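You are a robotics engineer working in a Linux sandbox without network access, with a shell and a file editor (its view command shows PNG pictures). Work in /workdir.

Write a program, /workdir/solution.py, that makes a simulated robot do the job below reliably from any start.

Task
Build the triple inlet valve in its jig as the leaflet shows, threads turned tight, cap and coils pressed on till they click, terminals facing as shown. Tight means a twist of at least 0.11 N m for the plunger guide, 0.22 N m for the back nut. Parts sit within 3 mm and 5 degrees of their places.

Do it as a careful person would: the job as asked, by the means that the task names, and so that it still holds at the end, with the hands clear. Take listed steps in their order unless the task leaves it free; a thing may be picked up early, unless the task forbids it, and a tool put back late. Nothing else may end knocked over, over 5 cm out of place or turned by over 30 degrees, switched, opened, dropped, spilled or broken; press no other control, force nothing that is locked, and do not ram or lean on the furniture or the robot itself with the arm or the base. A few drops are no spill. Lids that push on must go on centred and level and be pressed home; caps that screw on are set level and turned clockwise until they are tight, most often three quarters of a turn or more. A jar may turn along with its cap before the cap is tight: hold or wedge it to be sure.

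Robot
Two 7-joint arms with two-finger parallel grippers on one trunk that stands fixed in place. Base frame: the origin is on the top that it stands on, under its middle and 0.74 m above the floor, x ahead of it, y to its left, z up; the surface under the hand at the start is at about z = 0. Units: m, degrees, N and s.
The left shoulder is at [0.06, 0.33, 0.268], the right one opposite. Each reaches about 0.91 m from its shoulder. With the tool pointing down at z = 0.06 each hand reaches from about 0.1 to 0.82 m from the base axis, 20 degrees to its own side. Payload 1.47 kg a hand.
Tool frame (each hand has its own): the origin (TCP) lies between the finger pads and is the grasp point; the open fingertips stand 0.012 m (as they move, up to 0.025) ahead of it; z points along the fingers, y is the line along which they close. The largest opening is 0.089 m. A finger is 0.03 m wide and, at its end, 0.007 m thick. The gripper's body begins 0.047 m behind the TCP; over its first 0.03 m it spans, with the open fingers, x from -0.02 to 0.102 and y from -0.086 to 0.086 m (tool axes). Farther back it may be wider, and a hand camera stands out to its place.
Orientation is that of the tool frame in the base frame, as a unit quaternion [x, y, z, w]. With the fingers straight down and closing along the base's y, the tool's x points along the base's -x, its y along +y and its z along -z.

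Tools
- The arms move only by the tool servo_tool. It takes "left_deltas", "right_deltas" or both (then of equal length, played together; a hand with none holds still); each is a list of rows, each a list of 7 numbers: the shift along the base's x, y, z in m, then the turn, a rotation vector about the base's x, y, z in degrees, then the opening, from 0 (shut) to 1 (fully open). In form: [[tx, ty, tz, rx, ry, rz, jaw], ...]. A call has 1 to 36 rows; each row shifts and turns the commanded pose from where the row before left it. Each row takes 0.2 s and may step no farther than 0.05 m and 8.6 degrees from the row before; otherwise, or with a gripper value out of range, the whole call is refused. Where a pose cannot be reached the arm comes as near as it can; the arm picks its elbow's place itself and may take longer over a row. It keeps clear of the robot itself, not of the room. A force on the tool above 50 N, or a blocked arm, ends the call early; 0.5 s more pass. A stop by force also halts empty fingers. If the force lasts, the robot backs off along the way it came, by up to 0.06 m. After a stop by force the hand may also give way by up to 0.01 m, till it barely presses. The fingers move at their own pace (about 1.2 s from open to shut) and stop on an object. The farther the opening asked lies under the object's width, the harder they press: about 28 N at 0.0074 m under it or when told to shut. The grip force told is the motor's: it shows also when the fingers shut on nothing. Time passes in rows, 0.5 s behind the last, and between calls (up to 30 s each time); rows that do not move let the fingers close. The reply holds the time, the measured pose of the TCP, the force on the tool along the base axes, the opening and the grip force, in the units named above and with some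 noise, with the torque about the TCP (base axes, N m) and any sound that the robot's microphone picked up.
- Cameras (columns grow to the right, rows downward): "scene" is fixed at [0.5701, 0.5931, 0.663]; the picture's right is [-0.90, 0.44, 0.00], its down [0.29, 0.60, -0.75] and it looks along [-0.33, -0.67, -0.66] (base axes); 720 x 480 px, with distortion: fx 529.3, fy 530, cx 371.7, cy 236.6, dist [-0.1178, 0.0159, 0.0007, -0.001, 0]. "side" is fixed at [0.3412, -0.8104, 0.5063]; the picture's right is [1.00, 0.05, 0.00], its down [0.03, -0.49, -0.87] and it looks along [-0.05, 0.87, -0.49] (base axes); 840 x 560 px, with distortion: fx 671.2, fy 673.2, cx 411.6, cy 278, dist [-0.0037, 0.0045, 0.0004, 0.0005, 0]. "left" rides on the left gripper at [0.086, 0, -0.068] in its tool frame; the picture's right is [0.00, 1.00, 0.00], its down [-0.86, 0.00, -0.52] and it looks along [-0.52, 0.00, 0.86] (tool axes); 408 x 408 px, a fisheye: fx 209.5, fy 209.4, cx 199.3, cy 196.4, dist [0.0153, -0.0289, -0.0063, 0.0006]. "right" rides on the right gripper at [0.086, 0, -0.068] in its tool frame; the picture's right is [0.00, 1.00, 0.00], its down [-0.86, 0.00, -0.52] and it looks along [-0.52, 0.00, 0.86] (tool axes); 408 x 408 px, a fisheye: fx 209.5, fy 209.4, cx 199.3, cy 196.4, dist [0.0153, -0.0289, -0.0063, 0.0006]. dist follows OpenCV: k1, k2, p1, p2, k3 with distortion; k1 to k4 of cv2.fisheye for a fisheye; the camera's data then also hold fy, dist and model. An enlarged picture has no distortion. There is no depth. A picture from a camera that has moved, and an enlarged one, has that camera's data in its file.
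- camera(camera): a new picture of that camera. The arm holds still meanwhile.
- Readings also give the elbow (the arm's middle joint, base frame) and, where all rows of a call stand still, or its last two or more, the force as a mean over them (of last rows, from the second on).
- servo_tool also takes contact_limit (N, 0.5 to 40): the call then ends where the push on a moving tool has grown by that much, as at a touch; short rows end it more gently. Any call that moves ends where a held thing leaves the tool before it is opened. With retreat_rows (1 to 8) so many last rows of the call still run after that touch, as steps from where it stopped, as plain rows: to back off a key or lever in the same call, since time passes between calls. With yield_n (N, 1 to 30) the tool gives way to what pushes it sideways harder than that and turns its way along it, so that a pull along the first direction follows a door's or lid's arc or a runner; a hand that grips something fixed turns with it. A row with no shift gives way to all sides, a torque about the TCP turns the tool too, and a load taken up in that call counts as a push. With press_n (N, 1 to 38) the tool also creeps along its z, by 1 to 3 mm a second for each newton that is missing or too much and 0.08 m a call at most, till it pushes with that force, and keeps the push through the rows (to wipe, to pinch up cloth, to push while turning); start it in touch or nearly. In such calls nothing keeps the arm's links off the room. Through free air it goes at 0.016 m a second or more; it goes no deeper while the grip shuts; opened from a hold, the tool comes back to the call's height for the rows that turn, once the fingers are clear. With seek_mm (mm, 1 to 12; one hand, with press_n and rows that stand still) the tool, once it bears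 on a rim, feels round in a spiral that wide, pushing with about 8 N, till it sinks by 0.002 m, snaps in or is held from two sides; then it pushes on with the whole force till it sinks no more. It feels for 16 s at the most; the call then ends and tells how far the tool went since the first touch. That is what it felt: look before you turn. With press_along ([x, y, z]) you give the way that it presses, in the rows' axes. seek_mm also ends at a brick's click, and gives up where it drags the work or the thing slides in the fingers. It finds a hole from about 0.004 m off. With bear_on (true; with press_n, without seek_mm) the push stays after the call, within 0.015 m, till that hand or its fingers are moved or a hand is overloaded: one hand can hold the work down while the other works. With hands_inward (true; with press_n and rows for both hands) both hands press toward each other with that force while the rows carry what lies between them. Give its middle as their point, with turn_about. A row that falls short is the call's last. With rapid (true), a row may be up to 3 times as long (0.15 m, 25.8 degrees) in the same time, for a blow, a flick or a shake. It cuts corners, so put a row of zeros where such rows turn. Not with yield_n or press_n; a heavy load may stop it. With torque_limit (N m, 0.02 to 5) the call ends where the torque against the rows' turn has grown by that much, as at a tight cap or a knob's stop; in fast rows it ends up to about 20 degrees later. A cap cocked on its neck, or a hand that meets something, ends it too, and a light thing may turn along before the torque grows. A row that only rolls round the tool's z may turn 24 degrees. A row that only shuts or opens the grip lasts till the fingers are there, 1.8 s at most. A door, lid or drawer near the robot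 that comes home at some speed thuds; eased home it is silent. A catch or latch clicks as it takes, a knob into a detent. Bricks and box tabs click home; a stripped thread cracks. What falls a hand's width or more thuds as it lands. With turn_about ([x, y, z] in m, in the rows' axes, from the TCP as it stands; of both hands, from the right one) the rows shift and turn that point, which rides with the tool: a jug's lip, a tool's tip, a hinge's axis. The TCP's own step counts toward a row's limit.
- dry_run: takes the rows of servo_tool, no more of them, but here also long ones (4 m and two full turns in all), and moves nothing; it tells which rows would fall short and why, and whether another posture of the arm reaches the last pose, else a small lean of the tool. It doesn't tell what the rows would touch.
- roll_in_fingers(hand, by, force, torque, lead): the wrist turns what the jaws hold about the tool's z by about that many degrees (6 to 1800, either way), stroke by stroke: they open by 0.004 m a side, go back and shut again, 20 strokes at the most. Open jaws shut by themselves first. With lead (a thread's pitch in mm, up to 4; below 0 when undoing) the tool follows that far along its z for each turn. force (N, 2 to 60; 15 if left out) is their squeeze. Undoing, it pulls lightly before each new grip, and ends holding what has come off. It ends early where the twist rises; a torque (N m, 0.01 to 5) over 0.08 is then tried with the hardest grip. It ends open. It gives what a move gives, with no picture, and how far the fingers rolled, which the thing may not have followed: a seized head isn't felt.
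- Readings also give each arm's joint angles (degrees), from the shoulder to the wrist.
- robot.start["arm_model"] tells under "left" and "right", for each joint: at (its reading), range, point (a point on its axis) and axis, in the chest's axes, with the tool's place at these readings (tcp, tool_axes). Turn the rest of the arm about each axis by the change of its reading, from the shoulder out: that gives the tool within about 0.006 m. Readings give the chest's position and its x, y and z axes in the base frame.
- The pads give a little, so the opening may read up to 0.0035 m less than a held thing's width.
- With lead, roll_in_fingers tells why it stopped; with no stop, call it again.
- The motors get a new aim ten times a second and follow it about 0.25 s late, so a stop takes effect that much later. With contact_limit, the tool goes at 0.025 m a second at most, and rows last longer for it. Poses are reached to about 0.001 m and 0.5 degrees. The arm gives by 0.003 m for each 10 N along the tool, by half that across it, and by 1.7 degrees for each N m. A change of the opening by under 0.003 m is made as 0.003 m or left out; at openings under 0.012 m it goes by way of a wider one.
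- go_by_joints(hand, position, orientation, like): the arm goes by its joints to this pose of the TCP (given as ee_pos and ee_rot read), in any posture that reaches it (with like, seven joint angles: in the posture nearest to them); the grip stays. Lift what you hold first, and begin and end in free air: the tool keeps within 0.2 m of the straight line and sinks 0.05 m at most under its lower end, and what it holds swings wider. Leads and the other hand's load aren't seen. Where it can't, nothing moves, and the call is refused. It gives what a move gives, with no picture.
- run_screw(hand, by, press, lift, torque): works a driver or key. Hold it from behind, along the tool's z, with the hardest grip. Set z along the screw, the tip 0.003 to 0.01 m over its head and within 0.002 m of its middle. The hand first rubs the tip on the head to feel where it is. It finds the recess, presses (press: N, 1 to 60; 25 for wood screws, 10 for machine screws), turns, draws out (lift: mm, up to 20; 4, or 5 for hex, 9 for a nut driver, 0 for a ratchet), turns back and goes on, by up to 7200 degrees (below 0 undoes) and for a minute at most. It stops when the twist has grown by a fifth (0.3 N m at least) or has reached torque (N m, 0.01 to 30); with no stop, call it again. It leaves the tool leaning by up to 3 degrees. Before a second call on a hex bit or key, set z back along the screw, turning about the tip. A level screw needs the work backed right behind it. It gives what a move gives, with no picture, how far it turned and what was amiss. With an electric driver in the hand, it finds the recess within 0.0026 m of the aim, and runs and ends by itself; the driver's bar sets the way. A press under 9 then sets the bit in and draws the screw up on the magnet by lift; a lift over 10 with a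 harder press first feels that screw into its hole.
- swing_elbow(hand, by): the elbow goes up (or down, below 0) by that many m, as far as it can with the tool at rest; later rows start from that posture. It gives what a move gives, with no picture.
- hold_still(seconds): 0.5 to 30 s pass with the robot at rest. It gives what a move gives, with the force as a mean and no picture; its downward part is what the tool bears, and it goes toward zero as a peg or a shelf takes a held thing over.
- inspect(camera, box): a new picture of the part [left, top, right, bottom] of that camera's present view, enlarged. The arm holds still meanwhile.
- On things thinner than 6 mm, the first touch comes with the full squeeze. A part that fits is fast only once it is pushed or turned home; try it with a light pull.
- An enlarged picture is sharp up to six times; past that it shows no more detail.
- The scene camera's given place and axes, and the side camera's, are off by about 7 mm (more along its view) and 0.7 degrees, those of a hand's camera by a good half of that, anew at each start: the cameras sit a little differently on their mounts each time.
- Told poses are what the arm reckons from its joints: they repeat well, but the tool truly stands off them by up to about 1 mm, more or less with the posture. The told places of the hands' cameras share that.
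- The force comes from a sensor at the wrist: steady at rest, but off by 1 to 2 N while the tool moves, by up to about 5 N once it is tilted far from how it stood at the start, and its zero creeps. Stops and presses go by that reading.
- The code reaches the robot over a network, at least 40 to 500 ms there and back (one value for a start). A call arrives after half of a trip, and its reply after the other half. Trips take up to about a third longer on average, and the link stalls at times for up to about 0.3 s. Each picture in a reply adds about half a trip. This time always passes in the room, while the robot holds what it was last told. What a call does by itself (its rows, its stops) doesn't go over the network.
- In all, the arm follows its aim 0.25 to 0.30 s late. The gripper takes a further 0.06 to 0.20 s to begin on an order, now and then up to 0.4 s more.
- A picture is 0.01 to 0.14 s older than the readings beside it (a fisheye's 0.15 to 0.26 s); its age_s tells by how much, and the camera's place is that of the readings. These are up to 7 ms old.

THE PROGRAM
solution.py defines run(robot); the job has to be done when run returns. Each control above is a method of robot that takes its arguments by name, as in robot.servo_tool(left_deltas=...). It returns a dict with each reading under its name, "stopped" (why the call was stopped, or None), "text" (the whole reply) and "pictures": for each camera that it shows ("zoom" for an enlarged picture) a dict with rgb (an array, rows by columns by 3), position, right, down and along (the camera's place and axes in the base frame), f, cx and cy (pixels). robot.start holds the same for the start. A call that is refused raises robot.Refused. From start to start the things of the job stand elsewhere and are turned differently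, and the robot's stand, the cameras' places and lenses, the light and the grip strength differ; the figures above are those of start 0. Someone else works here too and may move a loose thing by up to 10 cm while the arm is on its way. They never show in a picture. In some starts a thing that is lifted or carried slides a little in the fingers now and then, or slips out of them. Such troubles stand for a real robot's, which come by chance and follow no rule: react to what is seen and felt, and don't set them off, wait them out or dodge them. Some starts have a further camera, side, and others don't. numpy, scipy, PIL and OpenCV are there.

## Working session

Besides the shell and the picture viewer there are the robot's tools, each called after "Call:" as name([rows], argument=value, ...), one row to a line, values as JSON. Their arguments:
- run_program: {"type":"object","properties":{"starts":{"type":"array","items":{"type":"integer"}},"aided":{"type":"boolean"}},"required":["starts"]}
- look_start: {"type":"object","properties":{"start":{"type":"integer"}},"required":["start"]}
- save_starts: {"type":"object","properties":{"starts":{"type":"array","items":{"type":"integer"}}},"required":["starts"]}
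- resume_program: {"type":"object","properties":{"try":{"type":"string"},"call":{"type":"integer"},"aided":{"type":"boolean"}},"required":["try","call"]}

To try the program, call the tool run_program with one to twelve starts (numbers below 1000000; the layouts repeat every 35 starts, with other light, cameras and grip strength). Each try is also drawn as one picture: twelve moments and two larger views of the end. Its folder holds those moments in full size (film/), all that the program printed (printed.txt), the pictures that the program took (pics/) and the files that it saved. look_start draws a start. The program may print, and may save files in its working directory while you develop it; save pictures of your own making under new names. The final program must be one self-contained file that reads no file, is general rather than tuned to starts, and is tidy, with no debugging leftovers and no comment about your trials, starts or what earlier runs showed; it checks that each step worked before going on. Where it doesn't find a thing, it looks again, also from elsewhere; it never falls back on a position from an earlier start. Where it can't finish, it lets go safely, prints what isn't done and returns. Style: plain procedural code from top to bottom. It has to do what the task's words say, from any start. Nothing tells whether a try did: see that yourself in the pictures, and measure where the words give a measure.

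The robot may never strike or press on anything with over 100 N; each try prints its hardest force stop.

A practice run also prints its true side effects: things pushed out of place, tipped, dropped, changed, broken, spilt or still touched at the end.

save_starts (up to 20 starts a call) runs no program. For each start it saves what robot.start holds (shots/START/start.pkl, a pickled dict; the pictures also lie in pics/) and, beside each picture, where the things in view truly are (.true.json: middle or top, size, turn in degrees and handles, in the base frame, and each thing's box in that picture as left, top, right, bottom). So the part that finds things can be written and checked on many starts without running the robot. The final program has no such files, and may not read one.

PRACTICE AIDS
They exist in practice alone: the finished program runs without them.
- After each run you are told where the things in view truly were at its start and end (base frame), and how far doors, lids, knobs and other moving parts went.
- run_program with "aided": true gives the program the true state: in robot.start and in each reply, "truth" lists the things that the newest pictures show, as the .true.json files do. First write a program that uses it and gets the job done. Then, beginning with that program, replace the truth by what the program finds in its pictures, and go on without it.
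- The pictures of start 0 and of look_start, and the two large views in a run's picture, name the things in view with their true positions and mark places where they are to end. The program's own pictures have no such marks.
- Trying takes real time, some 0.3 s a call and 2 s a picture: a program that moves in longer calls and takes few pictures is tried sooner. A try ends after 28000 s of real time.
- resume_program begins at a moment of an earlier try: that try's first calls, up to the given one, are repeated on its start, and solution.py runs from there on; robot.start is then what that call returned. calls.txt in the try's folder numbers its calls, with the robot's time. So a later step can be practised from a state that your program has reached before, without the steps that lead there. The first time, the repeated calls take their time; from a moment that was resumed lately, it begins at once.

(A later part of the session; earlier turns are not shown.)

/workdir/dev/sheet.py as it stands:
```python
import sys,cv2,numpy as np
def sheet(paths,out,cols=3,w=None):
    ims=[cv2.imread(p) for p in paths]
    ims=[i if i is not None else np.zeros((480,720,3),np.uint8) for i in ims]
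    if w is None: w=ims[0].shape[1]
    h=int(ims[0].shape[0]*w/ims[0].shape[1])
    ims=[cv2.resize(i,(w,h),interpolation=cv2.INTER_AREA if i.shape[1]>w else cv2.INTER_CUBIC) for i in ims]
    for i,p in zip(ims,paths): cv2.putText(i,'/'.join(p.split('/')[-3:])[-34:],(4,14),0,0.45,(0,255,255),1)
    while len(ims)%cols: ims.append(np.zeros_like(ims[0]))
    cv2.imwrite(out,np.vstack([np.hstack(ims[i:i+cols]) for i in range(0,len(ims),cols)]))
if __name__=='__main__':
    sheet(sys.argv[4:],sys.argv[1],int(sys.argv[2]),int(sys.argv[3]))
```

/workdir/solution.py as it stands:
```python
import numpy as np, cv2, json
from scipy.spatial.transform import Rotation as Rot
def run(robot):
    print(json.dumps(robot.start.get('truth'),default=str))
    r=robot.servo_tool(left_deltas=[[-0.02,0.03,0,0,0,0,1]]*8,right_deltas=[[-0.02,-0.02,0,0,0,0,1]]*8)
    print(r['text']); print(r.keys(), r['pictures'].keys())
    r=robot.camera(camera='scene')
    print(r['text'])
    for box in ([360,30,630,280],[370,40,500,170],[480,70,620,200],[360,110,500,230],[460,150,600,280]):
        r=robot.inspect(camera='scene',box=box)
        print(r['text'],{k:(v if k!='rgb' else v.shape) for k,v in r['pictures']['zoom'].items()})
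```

```bash
cd /workdir; ls -R runs; head -c 5000 runs/003_start2/printed.txt; cat runs/003_start2/calls.txt; cd runs/003_start2/pics; python3 ../../../dev/sheet.py ../../../dev/a.png 2 900 $(ls *zoom.png | tail -4)
```

```text
runs:
003_start2

runs/003_start2:
calls.txt
film
film.png
pics
printed.txt
solution.py

runs/003_start2/film:
00_0s.png
01_0s.png
02_0s.png
03_2s.png
04_2s.png
05_2s.png
06_2s.png
07_2s.png
08_2s.png
09_3s.png
10_3s.png
11_3s.png

runs/003_start2/pics:
000_left.json
000_left.png
000_right.json
000_right.png
000_scene.json
000_scene.png
000_side.json
000_side.png
002_scene.json
002_scene.png
003_zoom.json
003_zoom.png
004_zoom.json
004_zoom.png
005_zoom.json
005_zoom.png
006_zoom.json
006_zoom.png
007_zoom.json
007_zoom.png
[{"name": "triple valve body", "centre": [0.242, -0.094, 0.031], "size": [0.13, 0.085, 0.062], "yaw": 67.0, "tilt": 0, "foot_top_z": [0.0, 0.062]}, {"name": "valve diaphragm", "centre": [0.327, 0.115, 0.007], "size": [0.018, 0.018, 0.013], "yaw": -44.0, "tilt": 0, "foot_top_z": [0.0, 0.013]}, {"name": "valve plunger", "centre": [0.146, 0.238, 0.015], "size": [0.008, 0.008, 0.03], "yaw": 4.0, "tilt": 0, "foot_top_z": [0.0, 0.03]}, {"name": "valve diaphragm", "centre": [0.272, 0.037, 0.007], "size": [0.018, 0.018, 0.013], "yaw": 24.0, "tilt": 0, "foot_top_z": [0.0, 0.013]}, {"name": "valve plunger", "centre": [0.206, 0.005, 0.015], "size": [0.008, 0.008, 0.03], "yaw": -63.0, "tilt": 0, "foot_top_z": [0.0, 0.03]}, {"name": "valve diaphragm", "centre": [0.131, 0.115, 0.007], "size": [0.018, 0.018, 0.013], "yaw": -42.0, "tilt": 0, "foot_top_z": [0.0, 0.013]}, {"name": "valve plunger", "centre": [0.34, 0.234, 0.015], "size": [0.008, 0.008, 0.03], "yaw": 72.0, "tilt": 0, "foot_top_z": [0.0, 0.03]}, {"name": "valve bracket", "centre":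 [0.308, -0.258, 0.005], "size": [0.08, 0.036, 0.009], "yaw": -145.0, "tilt": 0, "foot_top_z": [0.0, 0.009]}, {"name": "flow limiter", "centre": [0.431, -0.39, 0.006], "size": [0.018, 0.018, 0.011], "yaw": -71.0, "tilt": 0, "foot_top_z": [0.0, 0.011]}, {"name": "basket filter", "centre": [0.169, -0.336, 0.012], "size": [0.018, 0.018, 0.023], "yaw": 124.0, "tilt": 0, "foot_top_z": [0.0, 0.023]}, {"name": "plunger guide", "centre": [0.168, 0.177, 0.015], "size": [0.031, 0.031, 0.047], "yaw": 129.0, "tilt": 90, "foot_top_z": [0.0, 0.031]}, {"name": "valve coil", "centre": [0.347, -0.348, 0.013], "size": [0.031, 0.043, 0.026], "yaw": -13.0, "tilt": 0, "foot_top_z": [0.0, 0.026]}, {"name": "plunger guide", "centre": [0.266, 0.33, 0.015], "size": [0.031, 0.031, 0.047], "yaw": -173.0, "tilt": 90, "foot_top_z": [0.0, 0.031]}, {"name": "valve coil", "centre": [0.187, -0.276, 0.013], "size": [0.031, 0.043, 0.026], "yaw": -51.0, "tilt": 0, "foot_top_z": [0.0, 0.026]}, {"name": "plunger guide", "centre": [0.422, 0.171, 0.015], "size": [0.031, 0.031, 0.047], "yaw": 148.0, "tilt": 90, "foot_top_z": [0.0, 0.031]}, {"name": "valve coil", "centre": [0.135, -0.202, 0.013], "size": [0.031, 0.043, 0.026], "yaw": 137.0, "tilt": 0, "foot_top_z": [0.0, 0.026]}]
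time: 2.4
left_ee_pos: [0.3876, 0.322, 0.2691]
left_ee_rot: [0.001, 1.0, 0.0, 0.001]
left_contact_force: [-0.1, 0.1, 0.0]
left_torque: [-0.03, -0.01, 0.01]
left_gripper_width: 0.0887
left_gripper_force: 0.0
left_joint angles: [9.4, -29.7, -6.6, 137.6, -3.4, 71.8, -175.4]
left_elbow: [-0.0369, 0.3519, 0.5481]
right_ee_pos: [0.2418, -0.3889, 0.3187]
right_ee_rot: [0.001, 1.0, 0.001, 0.001]
right_contact_force: [0.0, -0.1, -0.1]
right_torque: [0.02, -0.01, 0.0]
right_gripper_width: 0.0887
right_gripper_force: 0.0
right_joint angles: [52.9, -77.3, -28.5, 141.1, -29.9, 111.4, -145.7]
right_elbow: [-0.0859, -0.565, 0.3769]
left joints allow a turn about the tool's z of: [0.0, -360.0]
right joints allow a turn about the tool's z of: [360.0, -100.0]
chest position: [-0.0, -0.0, 0.2679]
chest axes: [[1.0, 0.0, 0.0], [0.0, 1.0, 0.0], [0.0, 0.0, 1.0]]
dict_keys(['stopped', 'text', 'time', 'left_ee_pos', 'left_ee_rot', 'left_contact_force', 'left_torque', 'left_gripper_width', 'left_gripper_force', 'left_joint angles', 'left_elbow', 'right_ee_pos', 'right_ee_rot', 'right_contact_force', 'right_torque', 'right_gripper_width', 'right_gripper_force', 'right_joint angles', 'right_elbow', "left joints allow a turn about the tool's z of", "right joints allow a turn about the tool's z of", 'chest position', 'chest axes', 'truth', 'pictures']) dict_keys([])
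taken
1.86 times; it has an f, cx and cy of its own {'position': array([-0.1174, -0.3944,  0.9149]), 'right': array([ 0.6149, -0.7886,  0.    ]), 'down': array([-0.6471, -0.5046, -0.5715]), 'along': array([ 0.4507,  0.3514, -0.8206]), 'f': 1084.9, 'cx': 120.6, 'cy': 399.7, 'age_s': 0.081, 'rgb': (482, 720, 3)}
3.60 times; it has an f, cx and cy of its own {'position': array([-0.1174, -0.3944,  0.9149]), 'right': array([ 0.6149, -0.7886,  0.    ]), 'down': array([-0.6471, -0.5046, -0.5715]), 'along': array([ 0.4507,  0.3514, -0.8206]), 'f': 2103.6, 'cx': 126.9, 'cy': 722.0, 'age_s': 0.048, 'rgb': (482, 720, 3)}
3.56 times; it has an f, cx and cy of its own {'position': array([-0.1174, -0.3944,  0.9149]), 'right': array([ 0.6149, -0.7886,  0.    ]), 'down': array([-0.6471, -0.5046, -0.5715]), 'along': array([ 0.4507,  0.3514, -0.8206]), 'f': 2078.5, 'cx': -290.9, 'cy': 612.7, 'age_s': 0.081, 'rgb': (482, 720, 3)}
3.97 times; it has an f, cx and cy of its own {'position': array([-0.1174, -0.3944,  0.9149]), 'right': array([ 0.6149, -0.7886,  0.    ]), 'down': array([-0.6471, -0.5046, -0.5715]), 'along': array([ 0.4507,  0.3514, -0.8206]), 'f': 2318.1, 'cx': 125.4, 'cy': 508.1, 'age_s': 0.058, 'rgb': (482, 720, 3)}
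3.63 times; it has an f, cx and cy of its own {'position': array([-0.1174, -0.3944,  0.9149]), 'right': arra1 2.4 s servo_tool
2 2.4 s camera
3 2.5 s inspect
4 2.6 s inspect
5 2.7 s inspect
6 2.8 s inspect
7 2.9 s inspect
```

View /workdir/dev/a.png

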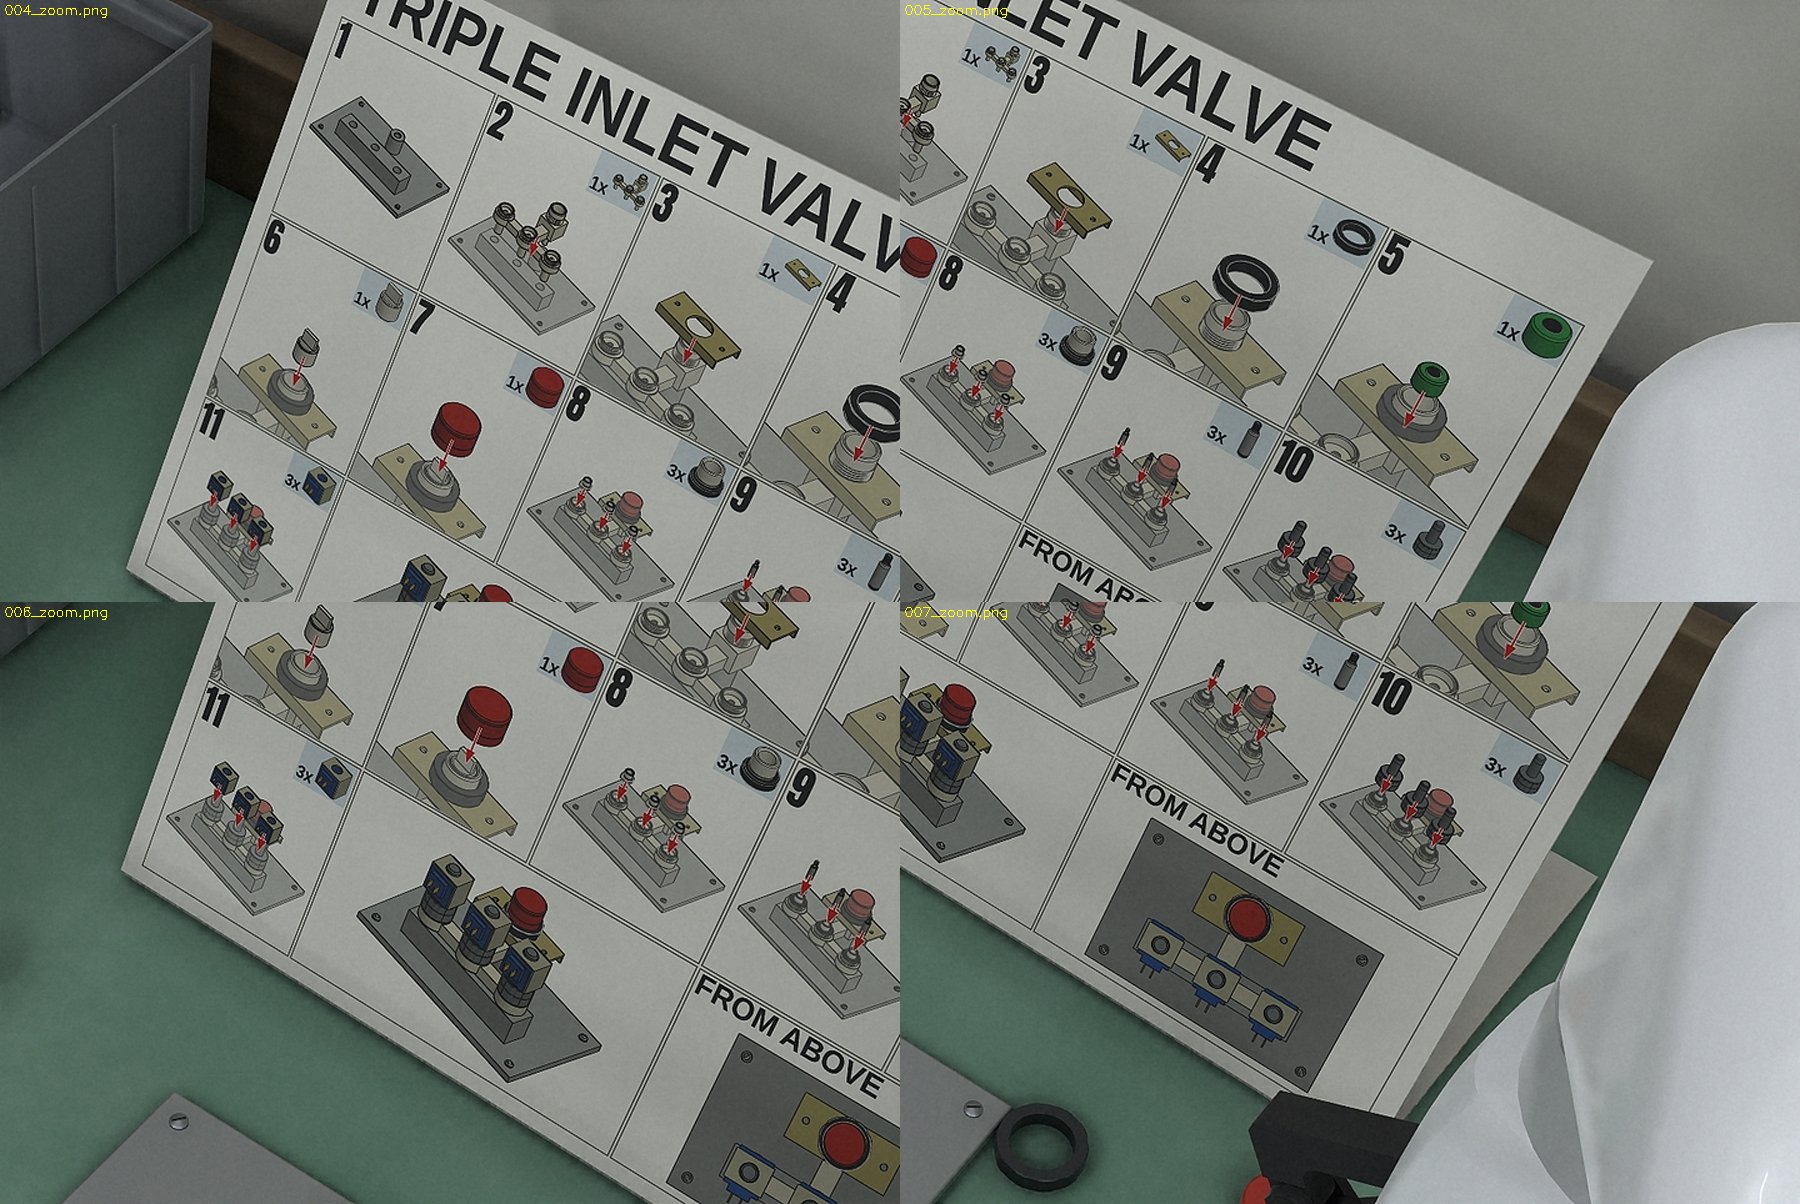

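```bash
cd /workdir; cat > dev/base.py <<'E'
import numpy as np, cv2, json, time
from scipy.spatial.transform import Rotation as Rot
CAM_AT=np.array([0.086,0,-0.068])
class S: pass
def upd(r):
    S.r=r
    return r
def pose(h):
    return np.array(S.r[h+'_ee_pos'],float), Rot.from_quat(S.r[h+'_ee_rot']).as_matrix()
def down(psi,tilt=0):
    # psi: azimuth of tool x; tilt about tool y
    return (Rot.from_euler('z',psi,degrees=True)*Rot.from_euler('x',180,degrees=True)*Rot.from_euler('y',tilt,degrees=True)).as_matrix()
def move(h,p,R,jaw,step=0.03,astep=8,**kw):
    p0,R0=pose(h)
    d=np.array(p)-p0; w=Rot.from_matrix(R@R0.T).as_rotvec(degrees=True)
    n=int(max(1,np.ceil(np.linalg.norm(d)/step),np.ceil(np.linalg.norm(w)/astep)))
    rows=[[float(v) for v in (*(d/n),*(w/n),jaw)] for i in range(n)]
    for i in range(0,n,36):
        r=upd(S.robot.servo_tool(**{h+'_deltas':rows[i:i+36]},**kw))
        if r['stopped']: print('stopped',r['stopped']); break
    return r
def fish_px(c,P):
    d=np.array(P)-np.array(c['position'])
    x,y,z=d@np.array(c['right']),d@np.array(c['down']),d@np.array(c['along'])
    r=np.hypot(x,y); th=np.arctan2(r,z); k=c['dist']
    td=th*(1+k[0]*th**2+k[1]*th**4+k[2]*th**6+k[3]*th**8)
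    return c['cx']+c['f']*td*x/r, c['cy']+c['fy']*td*y/r, np.linalg.norm(d)
def cam_now(h):
    c0=S.start['pictures'][h]; p0=np.array(S.start[h+'_ee_pos']); R0=Rot.from_quat(S.start[h+'_ee_rot']).as_matrix()
    p,R=pose(h); c=dict(c0); T=R@R0.T
    c['position']=p+T@(np.array(c0['position'])-p0)
    for k in ('right','down','along'): c[k]=T@np.array(c0[k])
    return c
def zoom(h,P,half):
    u,v,d=fish_px(cam_now(h),P); w=max(half/d*209.5,20)
    r=upd(S.robot.inspect(camera=h,box=[float(max(u-w,0)),float(max(v-w,0)),float(min(u+w,407)),float(min(v+w,407))]))
    return r['pictures']['zoom']
def view(h,P,psi,tilt,dist,jaw=1):
    R=down(psi,tilt); a=R@np.array([-0.517,0,0.856])
    return move(h,np.array(P)-a*dist-R@CAM_AT,R,jaw)
def init(robot):
    S.robot=robot; S.start=robot.start; S.r=robot.start
E
cat > dev/e1.py <<'E'
def run(robot):
    init(robot); t0=time.time()
    move('right',[0.3,-0.4,0.3],down(170),1)
    move('left',[0.36,0.08,0.25],down(-170),1)
    r=upd(robot.camera(camera='left'))
    print({k:(v if k!='rgb' else v.shape) for k,v in r['pictures']['left'].items()})
    for name,P,half in [('jig',[0.38,-0.03,0.01],0.11),('body',[0.227,0.007,0.04],0.08),('bar',[0.28,0.17,0.01],0.07),('dia',[0.337,0.123,0.007],0.02),('plunger',[0.395,0.151,0.015],0.022),('guide',[0.273,0.284,0.015],0.035),('guide',[0.397,0.26,0.015],0.035)]:
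        for psi in (-150,-90):
            view('left',P,psi,0,0.2 if half>0.05 else 0.15)
            z=zoom('left',P,half)
            print(name,psi,time.time()-t0,S.r['time'],S.r['left_joint angles'],{k:(v if k!='rgb' else v.shape) for k,v in z.items()})
    move('left',[0.3,0.4,0.3],down(-150),1)
    for name,P,half in [('coil',[0.424,-0.207,0.013],0.03),('lim',[0.436,-0.276,0.006],0.02),('bracket',[0.329,-0.311,0.005],0.05),('filter',[0.297,-0.185,0.012],0.02),('nut',[0.245,-0.31,0.005],0.04)]:
        for psi in (150,90):
            view('right',P,psi,0,0.15)
            z=zoom('right',P,half)
            print(name,psi,time.time()-t0,S.r['time'],S.r['right_joint angles'])
E
cat dev/base.py dev/e1.py > solution.py
```

```text
(no output)
```

Call:
run_program(starts=[0])

```text
start 0: the program crashed; ended at 4 s after 3 calls; force stops 0; side effects: none; picture: runs/004_start0/film.png
truly, at the start (base frame, m): triple valve body middle [0.227, 0.007, 0.031], turned 85.0 degrees; valve diaphragm middle [0.184, 0.13, 0.007], turned 35.0 degrees; valve plunger middle [0.166, 0.18, 0.015], turned 13.0 degrees; valve diaphragm middle [0.337, 0.123, 0.007], turned 153.0 degrees; valve plunger middle [0.395, 0.151, 0.015], turned 31.0 degrees; valve diaphragm middle [0.437, 0.106, 0.007], turned 100.0 degrees; valve plunger middle [0.33, -0.216, 0.015], turned -111.0 degrees; valve bracket middle [0.329, -0.311, 0.005], turned 62.0 degrees; flow limiter middle [0.436, -0.276, 0.006], turned -42.0 degrees; basket filter middle [0.297, -0.185, 0.012], turned -65.0 degrees; plunger guide middle [0.273, 0.284, 0.015], turned -157.0 degrees; valve coil middle [0.424, -0.207, 0.013], turned 31.0 degrees; plunger guide middle [0.107, 0.234, 0.015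], turned -2.0 degrees; valve coil middle [0.117, 0.053, 0.013], turned -148.0 degrees; plunger guide middle [0.397, 0.26, 0.015], turned 114.0 degrees; valve coil middle [0.092, -0.048, 0.013], turned 93.0 degrees
truly, at the end (base frame, m): triple valve body middle [0.227, 0.007, 0.031], turned 85.0 degrees; valve diaphragm middle [0.184, 0.13, 0.007], turned 35.0 degrees; valve plunger middle [0.166, 0.18, 0.015], turned 13.0 degrees; valve diaphragm middle [0.337, 0.123, 0.007], turned 153.0 degrees; valve plunger middle [0.395, 0.151, 0.015], turned 31.0 degrees; valve diaphragm middle [0.437, 0.106, 0.007], turned 100.0 degrees; valve plunger middle [0.33, -0.216, 0.015], turned -111.0 degrees; valve bracket middle [0.329, -0.311, 0.005], turned 62.0 degrees; flow limiter middle [0.436, -0.276, 0.006], turned -42.0 degrees; basket filter middle [0.297, -0.185, 0.012], turned -65.0 degrees; plunger guide middle [0.273, 0.284, 0.015], turned -157.0 degrees; valve coil middle [0.424, -0.207, 0.013], turned 31.0 degrees; plunger guide middle [0.107, 0.234, 0.015], turned -2.0 degrees; valve coil middle [0.117, 0.053, 0.013], turned -148.0 degrees; plunger guide middle [0.397, 0.26, 0.015], turned 114.0 degrees; valve coil middle [0.092, -0.048, 0.013], turned 93.0 degrees
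{'position': array([0.2737, 0.0645, 0.3174]), 'right': array([-0.1751,  0.9846,  0.0014]), 'down': array([0.8418, 0.149 , 0.5188]), 'along': array([ 0.5106,  0.092 , -0.8549]), 'f': 209.5, 'cx': 199.3, 'cy': 196.4, 'fy': 209.4, 'dist': array([ 0.0153, -0.0289, -0.0063,  0.0006]), 'model': 'fisheye', 'age_s': 0.219, 'rgb': (408, 408, 3)}
Traceback (most recent call last):
  File "solution.py", line 51, in run
    view('left',P,psi,0,0.2 if half>0.05 else 0.15)
    ~~~~^^^^^^^^^^^^^^^^^^^^^^^^^^^^^^^^^^^^^^^^^^^
  File "solution.py", line 40, in view
    return move(h,np.array(P)-a*dist-R@CAM_AT,R,jaw)
  File "solution.py", line 14, in move
    p0,R0=pose(h)
          ~~~~^^^
  File "solution.py", line 9, in pose
    return np.array(S.r[h+'_ee_pos'],float), Rot.from_quat(S.r[h+'_ee_rot']).as_matrix()
                    ~~~^^^^^^^^^^^^^
KeyError: 'left_ee_pos'
```

```bash
cd /workdir; ls runs; cat runs/*start0/printed.txt | cut -c1-500
```

```text
003_start2
004_start0
{'position': array([0.2737, 0.0645, 0.3174]), 'right': array([-0.1751,  0.9846,  0.0014]), 'down': array([0.8418, 0.149 , 0.5188]), 'along': array([ 0.5106,  0.092 , -0.8549]), 'f': 209.5, 'cx': 199.3, 'cy': 196.4, 'fy': 209.4, 'dist': array([ 0.0153, -0.0289, -0.0063,  0.0006]), 'model': 'fisheye', 'age_s': 0.219, 'rgb': (408, 408, 3)}
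Traceback (most recent call last):
  File "solution.py", line 51, in run
    view('left',P,psi,0,0.2 if half>0.05 else 0.15)
    ~~~~^^^^^^^^^^^^^^^^^^^^^^^^^^^^^^^^^^^^^^^^^^^
  File "solution.py", line 40, in view
    return move(h,np.array(P)-a*dist-R@CAM_AT,R,jaw)
  File "solution.py", line 14, in move
    p0,R0=pose(h)
          ~~~~^^^
  File "solution.py", line 9, in pose
    return np.array(S.r[h+'_ee_pos'],float), Rot.from_quat(S.r[h+'_ee_rot']).as_matrix()
                    ~~~^^^^^^^^^^^^^
KeyError: 'left_ee_pos'
```

```bash
cd /workdir; python3 - <<'E'
s=open('dev/base.py').read()
s=s.replace("    S.r=r\n    return r","    if 'left_ee_pos' in r: S.r=r\n    return r",1)
open('dev/base.py','w').write(s)
E
cat dev/base.py dev/e1.py > solution.py
```

```text
(no output)
```

Call:
run_program(starts=[0], aided=true)

```text
start 0: the program ran to its end; ended at 74 s after 52 calls; force stops 0; side effects: none; picture: runs/005_start0/film.png
truly, at the start (base frame, m): triple valve body middle [0.227, 0.007, 0.031], turned 85.0 degrees; valve diaphragm middle [0.184, 0.13, 0.007], turned 35.0 degrees; valve plunger middle [0.166, 0.18, 0.015], turned 13.0 degrees; valve diaphragm middle [0.337, 0.123, 0.007], turned 153.0 degrees; valve plunger middle [0.395, 0.151, 0.015], turned 31.0 degrees; valve diaphragm middle [0.437, 0.106, 0.007], turned 100.0 degrees; valve plunger middle [0.33, -0.216, 0.015], turned -111.0 degrees; valve bracket middle [0.329, -0.311, 0.005], turned 62.0 degrees; flow limiter middle [0.436, -0.276, 0.006], turned -42.0 degrees; basket filter middle [0.297, -0.185, 0.012], turned -65.0 degrees; plunger guide middle [0.273, 0.284, 0.015], turned -157.0 degrees; valve coil middle [0.424, -0.207, 0.013], turned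 31.0 degrees; plunger guide middle [0.107, 0.234, 0.015], turned -2.0 degrees; valve coil middle [0.117, 0.053, 0.013], turned -148.0 degrees; plunger guide middle [0.397, 0.26, 0.015], turned 114.0 degrees; valve coil middle [0.092, -0.048, 0.013], turned 93.0 degrees
truly, at the end (base frame, m): triple valve body middle [0.227, 0.007, 0.031], turned 85.0 degrees; valve diaphragm middle [0.184, 0.13, 0.007], turned 35.0 degrees; valve plunger middle [0.166, 0.18, 0.015], turned 13.0 degrees; valve diaphragm middle [0.337, 0.123, 0.007], turned 153.0 degrees; valve plunger middle [0.395, 0.151, 0.015], turned 31.0 degrees; valve diaphragm middle [0.437, 0.106, 0.007], turned 100.0 degrees; valve plunger middle [0.33, -0.216, 0.015], turned -111.0 degrees; valve bracket middle [0.329, -0.311, 0.005], turned 62.0 degrees; flow limiter middle [0.436, -0.276, 0.006], turned -42.0 degrees; basket filter middle [0.297, -0.185, 0.012], turned -65.0 degrees; plunger guide middle [0.273, 0.284, 0.015], turned -157.0 degrees; valve coil middle [0.424, -0.207, 0.013], turned 31.0 degrees; plunger guide middle [0.107, 0.234, 0.015], turned -2.0 degrees; valve coil middle [0.117, 0.053, 0.013], turned -148.0 degrees; plunger guide middle [0.397, 0.26, 0.015], turned 114.0 degrees; valve coil middle [0.092, -0.048, 0.013], turned 93.0 degrees
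36289978 31.2 [35.8, -1.6, -8.9, 147.6, -0.4, 34.1, -62.5] {'position': array([0.3944, 0.073 , 0.1432]), 'right': array([-1.e+00, -2.e-03,  1.e-04]), 'down': array([-0.0017,  0.8565,  0.5162]), 'along': array([-0.0012,  0.5162, -0.8565]), 'f': 1376.3, 'cx': 196.8, 'cy': 189.9, 'age_s': 0.223, 'rgb': (408, 408, 3)}
guide -150 22.911341667175293 34.1 [28.6, -38.4, -24.8, 175.9, -23.1, 42.1, -123.9] {'position': array([0.2033, 0.2445, 0.1423]), 'right': array([-4.992e-01,  8.665e-01, -2.000e-04]), 'down': array([0.7401, 0.4264, 0.52  ]), 'along': array([ 0.4506,  0.2594, -0.8542]), 'f': 842.3, 'cx': 204.9, 'cy': 189.7, 'age_s': 0.196, 'rgb': (408, 408, 3)}
guide -90 24.352091550827026 36.8 [18.2, -39.4, -11.9, 177.6, -11.2, 41.8, -72.5] {'position': array([0.2719, 0.2055, 0.1434]), 'right': array([-1.e+00,  3.e-04, -1.e-04]), 'down': array([2.000e-04, 8.570e-01, 5.151e-01]), 'along': array([ 3.000e-04,  5.151e-01, -8.570e-01]), 'f': 850.0, 'cx': 200.3, 'cy': 190.7, 'age_s': 0.205, 'rgb': (408, 408, 3)}
guide -150 26.11414074897766 39.6 [37.5, -6.5, -27.5, 152.1, -5.2, 34.3, -135.6] {'position': array([0.3293, 0.2215, 0.1438]), 'right': array([-0.5005,  0.8657,  0.0025]), 'down': array([0.7442, 0.4289, 0.5121]), 'along': array([ 0.4422,  0.2582, -0.859 ]), 'f': 844.4, 'cx': 204.9, 'cy': 197.9, 'age_s': 0.215, 'rgb': (408, 408, 3)}
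guide -90 27.512855768203735 42.3 [30.6, -8.3, -20.8, 154.3, -5.6, 33.6, -75.2] {'position': array([0.3953, 0.1813, 0.1432]), 'right': array([-1.    ,  0.0012, -0.0014]), 'down': array([3.000e-04, 8.546e-01, 5.192e-01]), 'along': array([ 0.0018,  0.5192, -0.8546]), 'f': 848.9, 'cx': 204.9, 'cy': 196.3, 'age_s': 0.195, 'rgb': (408, 408, 3)}
coil 150 31.094918489456177 48.4 [112.2, -13.3, -95.8, 143.9, -22.5, 37.1, -115.7]
coil 90 33.42642831802368 51.2 [100.5, -3.5, -83.6, 146.5, -6.5, 34.1, -67.2]
lim 150 36.07049298286438 53.9 [102.0, -19.6, -96.9, 144.1, -32.4, 38.1, -119.4]
lim 90 38.578834772109985 56.6 [100.7, -5.4, -94.8, 147.1, -10.2, 33.1, -75.2]
bracket 150 40.504120111465454 59.4 [58.5, -35.9, -64.7, 164.0, -49.0, 44.4, -112.3]
bracket 90 42.84680700302124 62.1 [47.1, -30.0, -53.6, 166.3, -38.8, 39.6, -60.5]
filter 150 44.67177176475525 65.0 [75.7, -28.8, -52.6, 164.0, -36.2, 40.4, -94.2]
filter 90 46.89662194252014 67.7 [63.5, -26.1, -39.9, 166.6, -27.4, 37.1, -40.6]
nut 150 48.83648681640625 70.5 [39.5, -60.3, -54.2, 179.2, -53.9, 60.4, -111.5]
nut 90 51.66848564147949 73.2 [31.6, -57.2, -45.9, 181.2, -46.5, 56.7, -56.9]
```

```bash
cd /workdir; ls runs; cat runs/005*/printed.txt | cut -c1-400; cd runs/005*/pics; ls | grep png | tr '\n' ' '; python3 ../../../dev/sheet.py ../../../dev/a.png 4 480 $(ls *zoom.png | head -14);  python3 ../../../dev/sheet.py ../../../dev/b.png 4 480 $(ls *zoom.png | tail -10)
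```

```text
003_start2
004_start0
005_start0
{'position': array([0.2737, 0.0645, 0.3174]), 'right': array([-0.1751,  0.9846,  0.0014]), 'down': array([0.8418, 0.149 , 0.5188]), 'along': array([ 0.5106,  0.092 , -0.8549]), 'f': 209.5, 'cx': 199.3, 'cy': 196.4, 'fy': 209.4, 'dist': array([ 0.0153, -0.0289, -0.0063,  0.0006]), 'model': 'fisheye', 'age_s': 0.219, 'rgb': (408, 408, 3)}
jig -150 5.061084270477295 6.4 [43.0, 10.6, 7.5, 124.3, -1.6, 45.1, -98.8] {'position': array([ 0.2881, -0.0817,  0.1809]), 'right': array([-0.4947,  0.8691, -0.0025]), 'down': array([0.7446, 0.4254, 0.5144]), 'along': array([ 0.4481,  0.2526, -0.8576]), 'f': 292.0, 'cx': 201.1, 'cy': 198.1, 'age_s': 0.195, 'rgb': (408, 408, 3)}
jig -90 6.805631160736084 9.2 [47.7, 13.3, 2.2, 120.3, -1.2, 46.6, -39.1] {'position': array([ 0.3792, -0.1343,  0.1806]), 'right': array([-1.    , -0.0014, -0.0031]), 'down': array([-0.0028,  0.8521,  0.5233]), 'along': array([ 0.0019,  0.5233, -0.8521]), 'f': 291.2, 'cx': 200.6, 'cy': 203.1, 'age_s': 0.205, 'rgb': (408, 408, 3)}
body -150 9.104478120803833 11.9 [54.3, -13.5, 11.2, 146.0, 3.5, 47.3, -87.3] {'position': array([ 0.1348, -0.0451,  0.2111]), 'right': array([-4.975e-01,  8.674e-01, -5.000e-04]), 'down': array([0.7423, 0.426 , 0.5172]), 'along': array([ 0.4489,  0.257 , -0.8558]), 'f': 456.8, 'cx': 203.5, 'cy': 196.7, 'age_s': 0.191, 'rgb': (408, 408, 3)}
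body -90 10.943758726119995 14.6 [46.3, -10.8, 17.0, 143.2, 5.0, 46.9, -29.8] {'position': array([ 0.2276, -0.0967,  0.2111]), 'right': array([-1.    , -0.0051,  0.0046]), 'down': array([-0.0021,  0.8602,  0.51  ]), 'along': array([-0.0066,  0.5099, -0.8602]), 'f': 456.2, 'cx': 200.9, 'cy': 196.6, 'age_s': 0.204, 'rgb': (408, 408, 3)}
bar -150 12.967015027999878 17.6 [48.6, -32.0, -10.2, 166.1, -7.5, 45.7, -105.1] {'position': array([0.1881, 0.1178, 0.1808]), 'right': array([-0.495 ,  0.8689, -0.001 ]), 'down': array([0.7432, 0.4241, 0.5174]), 'along': array([ 0.45  ,  0.2554, -0.8558]), 'f': 537.2, 'cx': 201.1, 'cy': 197.0, 'age_s': 0.191, 'rgb': (408, 408, 3)}
bar -90 14.449109077453613 20.3 [37.3, -27.3, 1.5, 163.1, 1.1, 44.4, -52.3] {'position': array([0.2787, 0.0668, 0.182 ]), 'right': array([-1.    ,  0.0042,  0.0022]), 'down': array([0.0047, 0.8562, 0.5167]), 'along': array([ 4.000e-04,  5.167e-01, -8.562e-01]), 'f': 538.6, 'cx': 202.8, 'cy': 203.0, 'age_s': 0.224, 'rgb': (408, 408, 3)}
dia -150 16.17821216583252 23.0 [44.8, -5.1, -9.4, 153.4, -1.6, 31.3, -113.2] {'position': array([0.268 , 0.0835, 0.1351]), 'right': array([-0.5012,  0.8653, -0.0067]), 'down': array([0.7373, 0.431 , 0.5203]), 'along': array([ 0.4531,  0.2558, -0.854 ]), 'f': 1518.5, 'cx': 192.3, 'cy': 181.8, 'age_s': 0.2, 'rgb': (408, 408, 3)}
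dia -90 17.654316425323486 25.8 [39.6, -6.7, -4.0, 154.8, -1.2, 31.9, -53.2] {'position': array([0.3355, 0.0449, 0.1361]), 'right': array([-1.0e+00, -2.9e-03, -3.0e-04]), 'down': array([-0.0026,  0.8544,  0.5195]), 'along': array([-0.0013,  0.5195, -0.8544]), 'f': 1522.0, 'cx': 202.4, 'cy': 194.7, 'age_s': 0.223, 'rgb': (408, 408, 3)}
plunger -150 19.425091981887817 28.5 [37.6, -0.4, -10.6, 145.9, 0.0, 34.6, -123.1] {'position': array([0.326 , 0.1124, 0.1442]), 'right': array([-5.002e-01,  8.659e-01, -6.000e-04]), 'down': array([0.7417, 0.4288, 0.5158]), 'along': array([ 0.4469,  0.2575, -0.8567]), 'f': 1385.2, 'cx': 201.6, 'cy': 192.0, 'age_s': 0.21, 'rgb': (408, 408, 3)}
plunger -90 21.03457236289978 31.2 [35.8, -1.6, -8.9, 147.6, -0.4, 34.1, -62.5] {'position': array([0.3944, 0.073 , 0.1432]), 'right': array([-1.e+00, -2.e-03,  1.e-04]), 'down': array([-0.0017,  0.8565,  0.5162]), 'along': array([-0.0012,  0.5162, -0.8565]), 'f': 1376.3, 'cx': 196.8, 'cy': 189.9, 'age_s': 0.223, 'rgb': (408, 408, 3)}
guide -150 22.911341667175293 34.1 [28.6, -38.4, -24.8, 175.9, -23.1, 42.1, -123.9] {'position': array([0.2033, 0.2445, 0.1423]), 'right': array([-4.992e-01,  8.665e-01, -2.000e-04]), 'down': array([0.7401, 0.4264, 0.52  ]), 'along': array([ 0.4506,  0.2594, -0.8542]), 'f': 842.3, 'cx': 204.9, 'cy': 189.7, 'age_s': 0.196, 'rgb': (408, 408, 3)}
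guide -90 24.352091550827026 36.8 [18.2, -39.4, -11.9, 177.6, -11.2, 41.8, -72.5] {'position': array([0.2719, 0.2055, 0.1434]), 'right': array([-1.e+00,  3.e-04, -1.e-04]), 'down': array([2.000e-04, 8.570e-01, 5.151e-01]), 'along': array([ 3.000e-04,  5.151e-01, -8.570e-01]), 'f': 850.0, 'cx': 200.3, 'cy': 190.7, 'age_s': 0.205, 'rgb': (408, 408, 3)}
guide -150 26.11414074897766 39.6 [37.5, -6.5, -27.5, 152.1, -5.2, 34.3, -135.6] {'position': array([0.3293, 0.2215, 0.1438]), 'right': array([-0.5005,  0.8657,  0.0025]), 'down': array([0.7442, 0.4289, 0.5121]), 'along': array([ 0.4422,  0.2582, -0.859 ]), 'f': 844.4, 'cx': 204.9, 'cy': 197.9, 'age_s': 0.215, 'rgb': (408, 408, 3)}
guide -90 27.512855768203735 42.3 [30.6, -8.3, -20.8, 154.3, -5.6, 33.6, -75.2] {'position': array([0.3953, 0.1813, 0.1432]), 'right': array([-1.    ,  0.0012, -0.0014]), 'down': array([3.000e-04, 8.546e-01, 5.192e-01]), 'along': array([ 0.0018,  0.5192, -0.8546]), 'f': 848.9, 'cx': 204.9, 'cy': 196.3, 'age_s': 0.195, 'rgb': (408, 408, 3)}
coil 150 31.094918489456177 48.4 [112.2, -13.3, -95.8, 143.9, -22.5, 37.1, -115.7]
coil 90 33.42642831802368 51.2 [100.5, -3.5, -83.6, 146.5, -6.5, 34.1, -67.2]
lim 150 36.07049298286438 53.9 [102.0, -19.6, -96.9, 144.1, -32.4, 38.1, -119.4]
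lim 90 38.578834772109985 56.6 [100.7, -5.4, -94.8, 147.1, -10.2, 33.1, -75.2]
bracket 150 40.504120111465454 59.4 [58.5, -35.9, -64.7, 164.0, -49.0, 44.4, -112.3]
bracket 90 42.84680700302124 62.1 [47.1, -30.0, -53.6, 166.3, -38.8, 39.6, -60.5]
filter 150 44.67177176475525 65.0 [75.7, -28.8, -52.6, 164.0, -36.2, 40.4, -94.2]
filter 90 46.89662194252014 67.7 [63.5, -26.1, -39.9, 166.6, -27.4, 37.1, -40.6]
nut 150 48.83648681640625 70.5 [39.5, -60.3, -54.2, 179.2, -53.9, 60.4, -111.5]
nut 90 51.66848564147949 73.2 [31.6, -57.2, -45.9, 181.2, -46.5, 56.7, -56.9]
000_left.png 000_right.png 000_scene.png 000_side.png 003_left.png 006_zoom.png 008_zoom.png 011_zoom.png 013_zoom.png 016_zoom.png 018_zoom.png 021_zoom.png 023_zoom.png 026_zoom.png 028_zoom.png 031_zoom.png 033_zoom.png 036_zoom.png 038_zoom.png 042_zoom.png 045_zoom.png 047_zoom.png 050_zoom.png 052_zoom.png 055_zoom.png 057_zoom.png 060_zoom.png 062_zoom.png 065_zoom.png 
```

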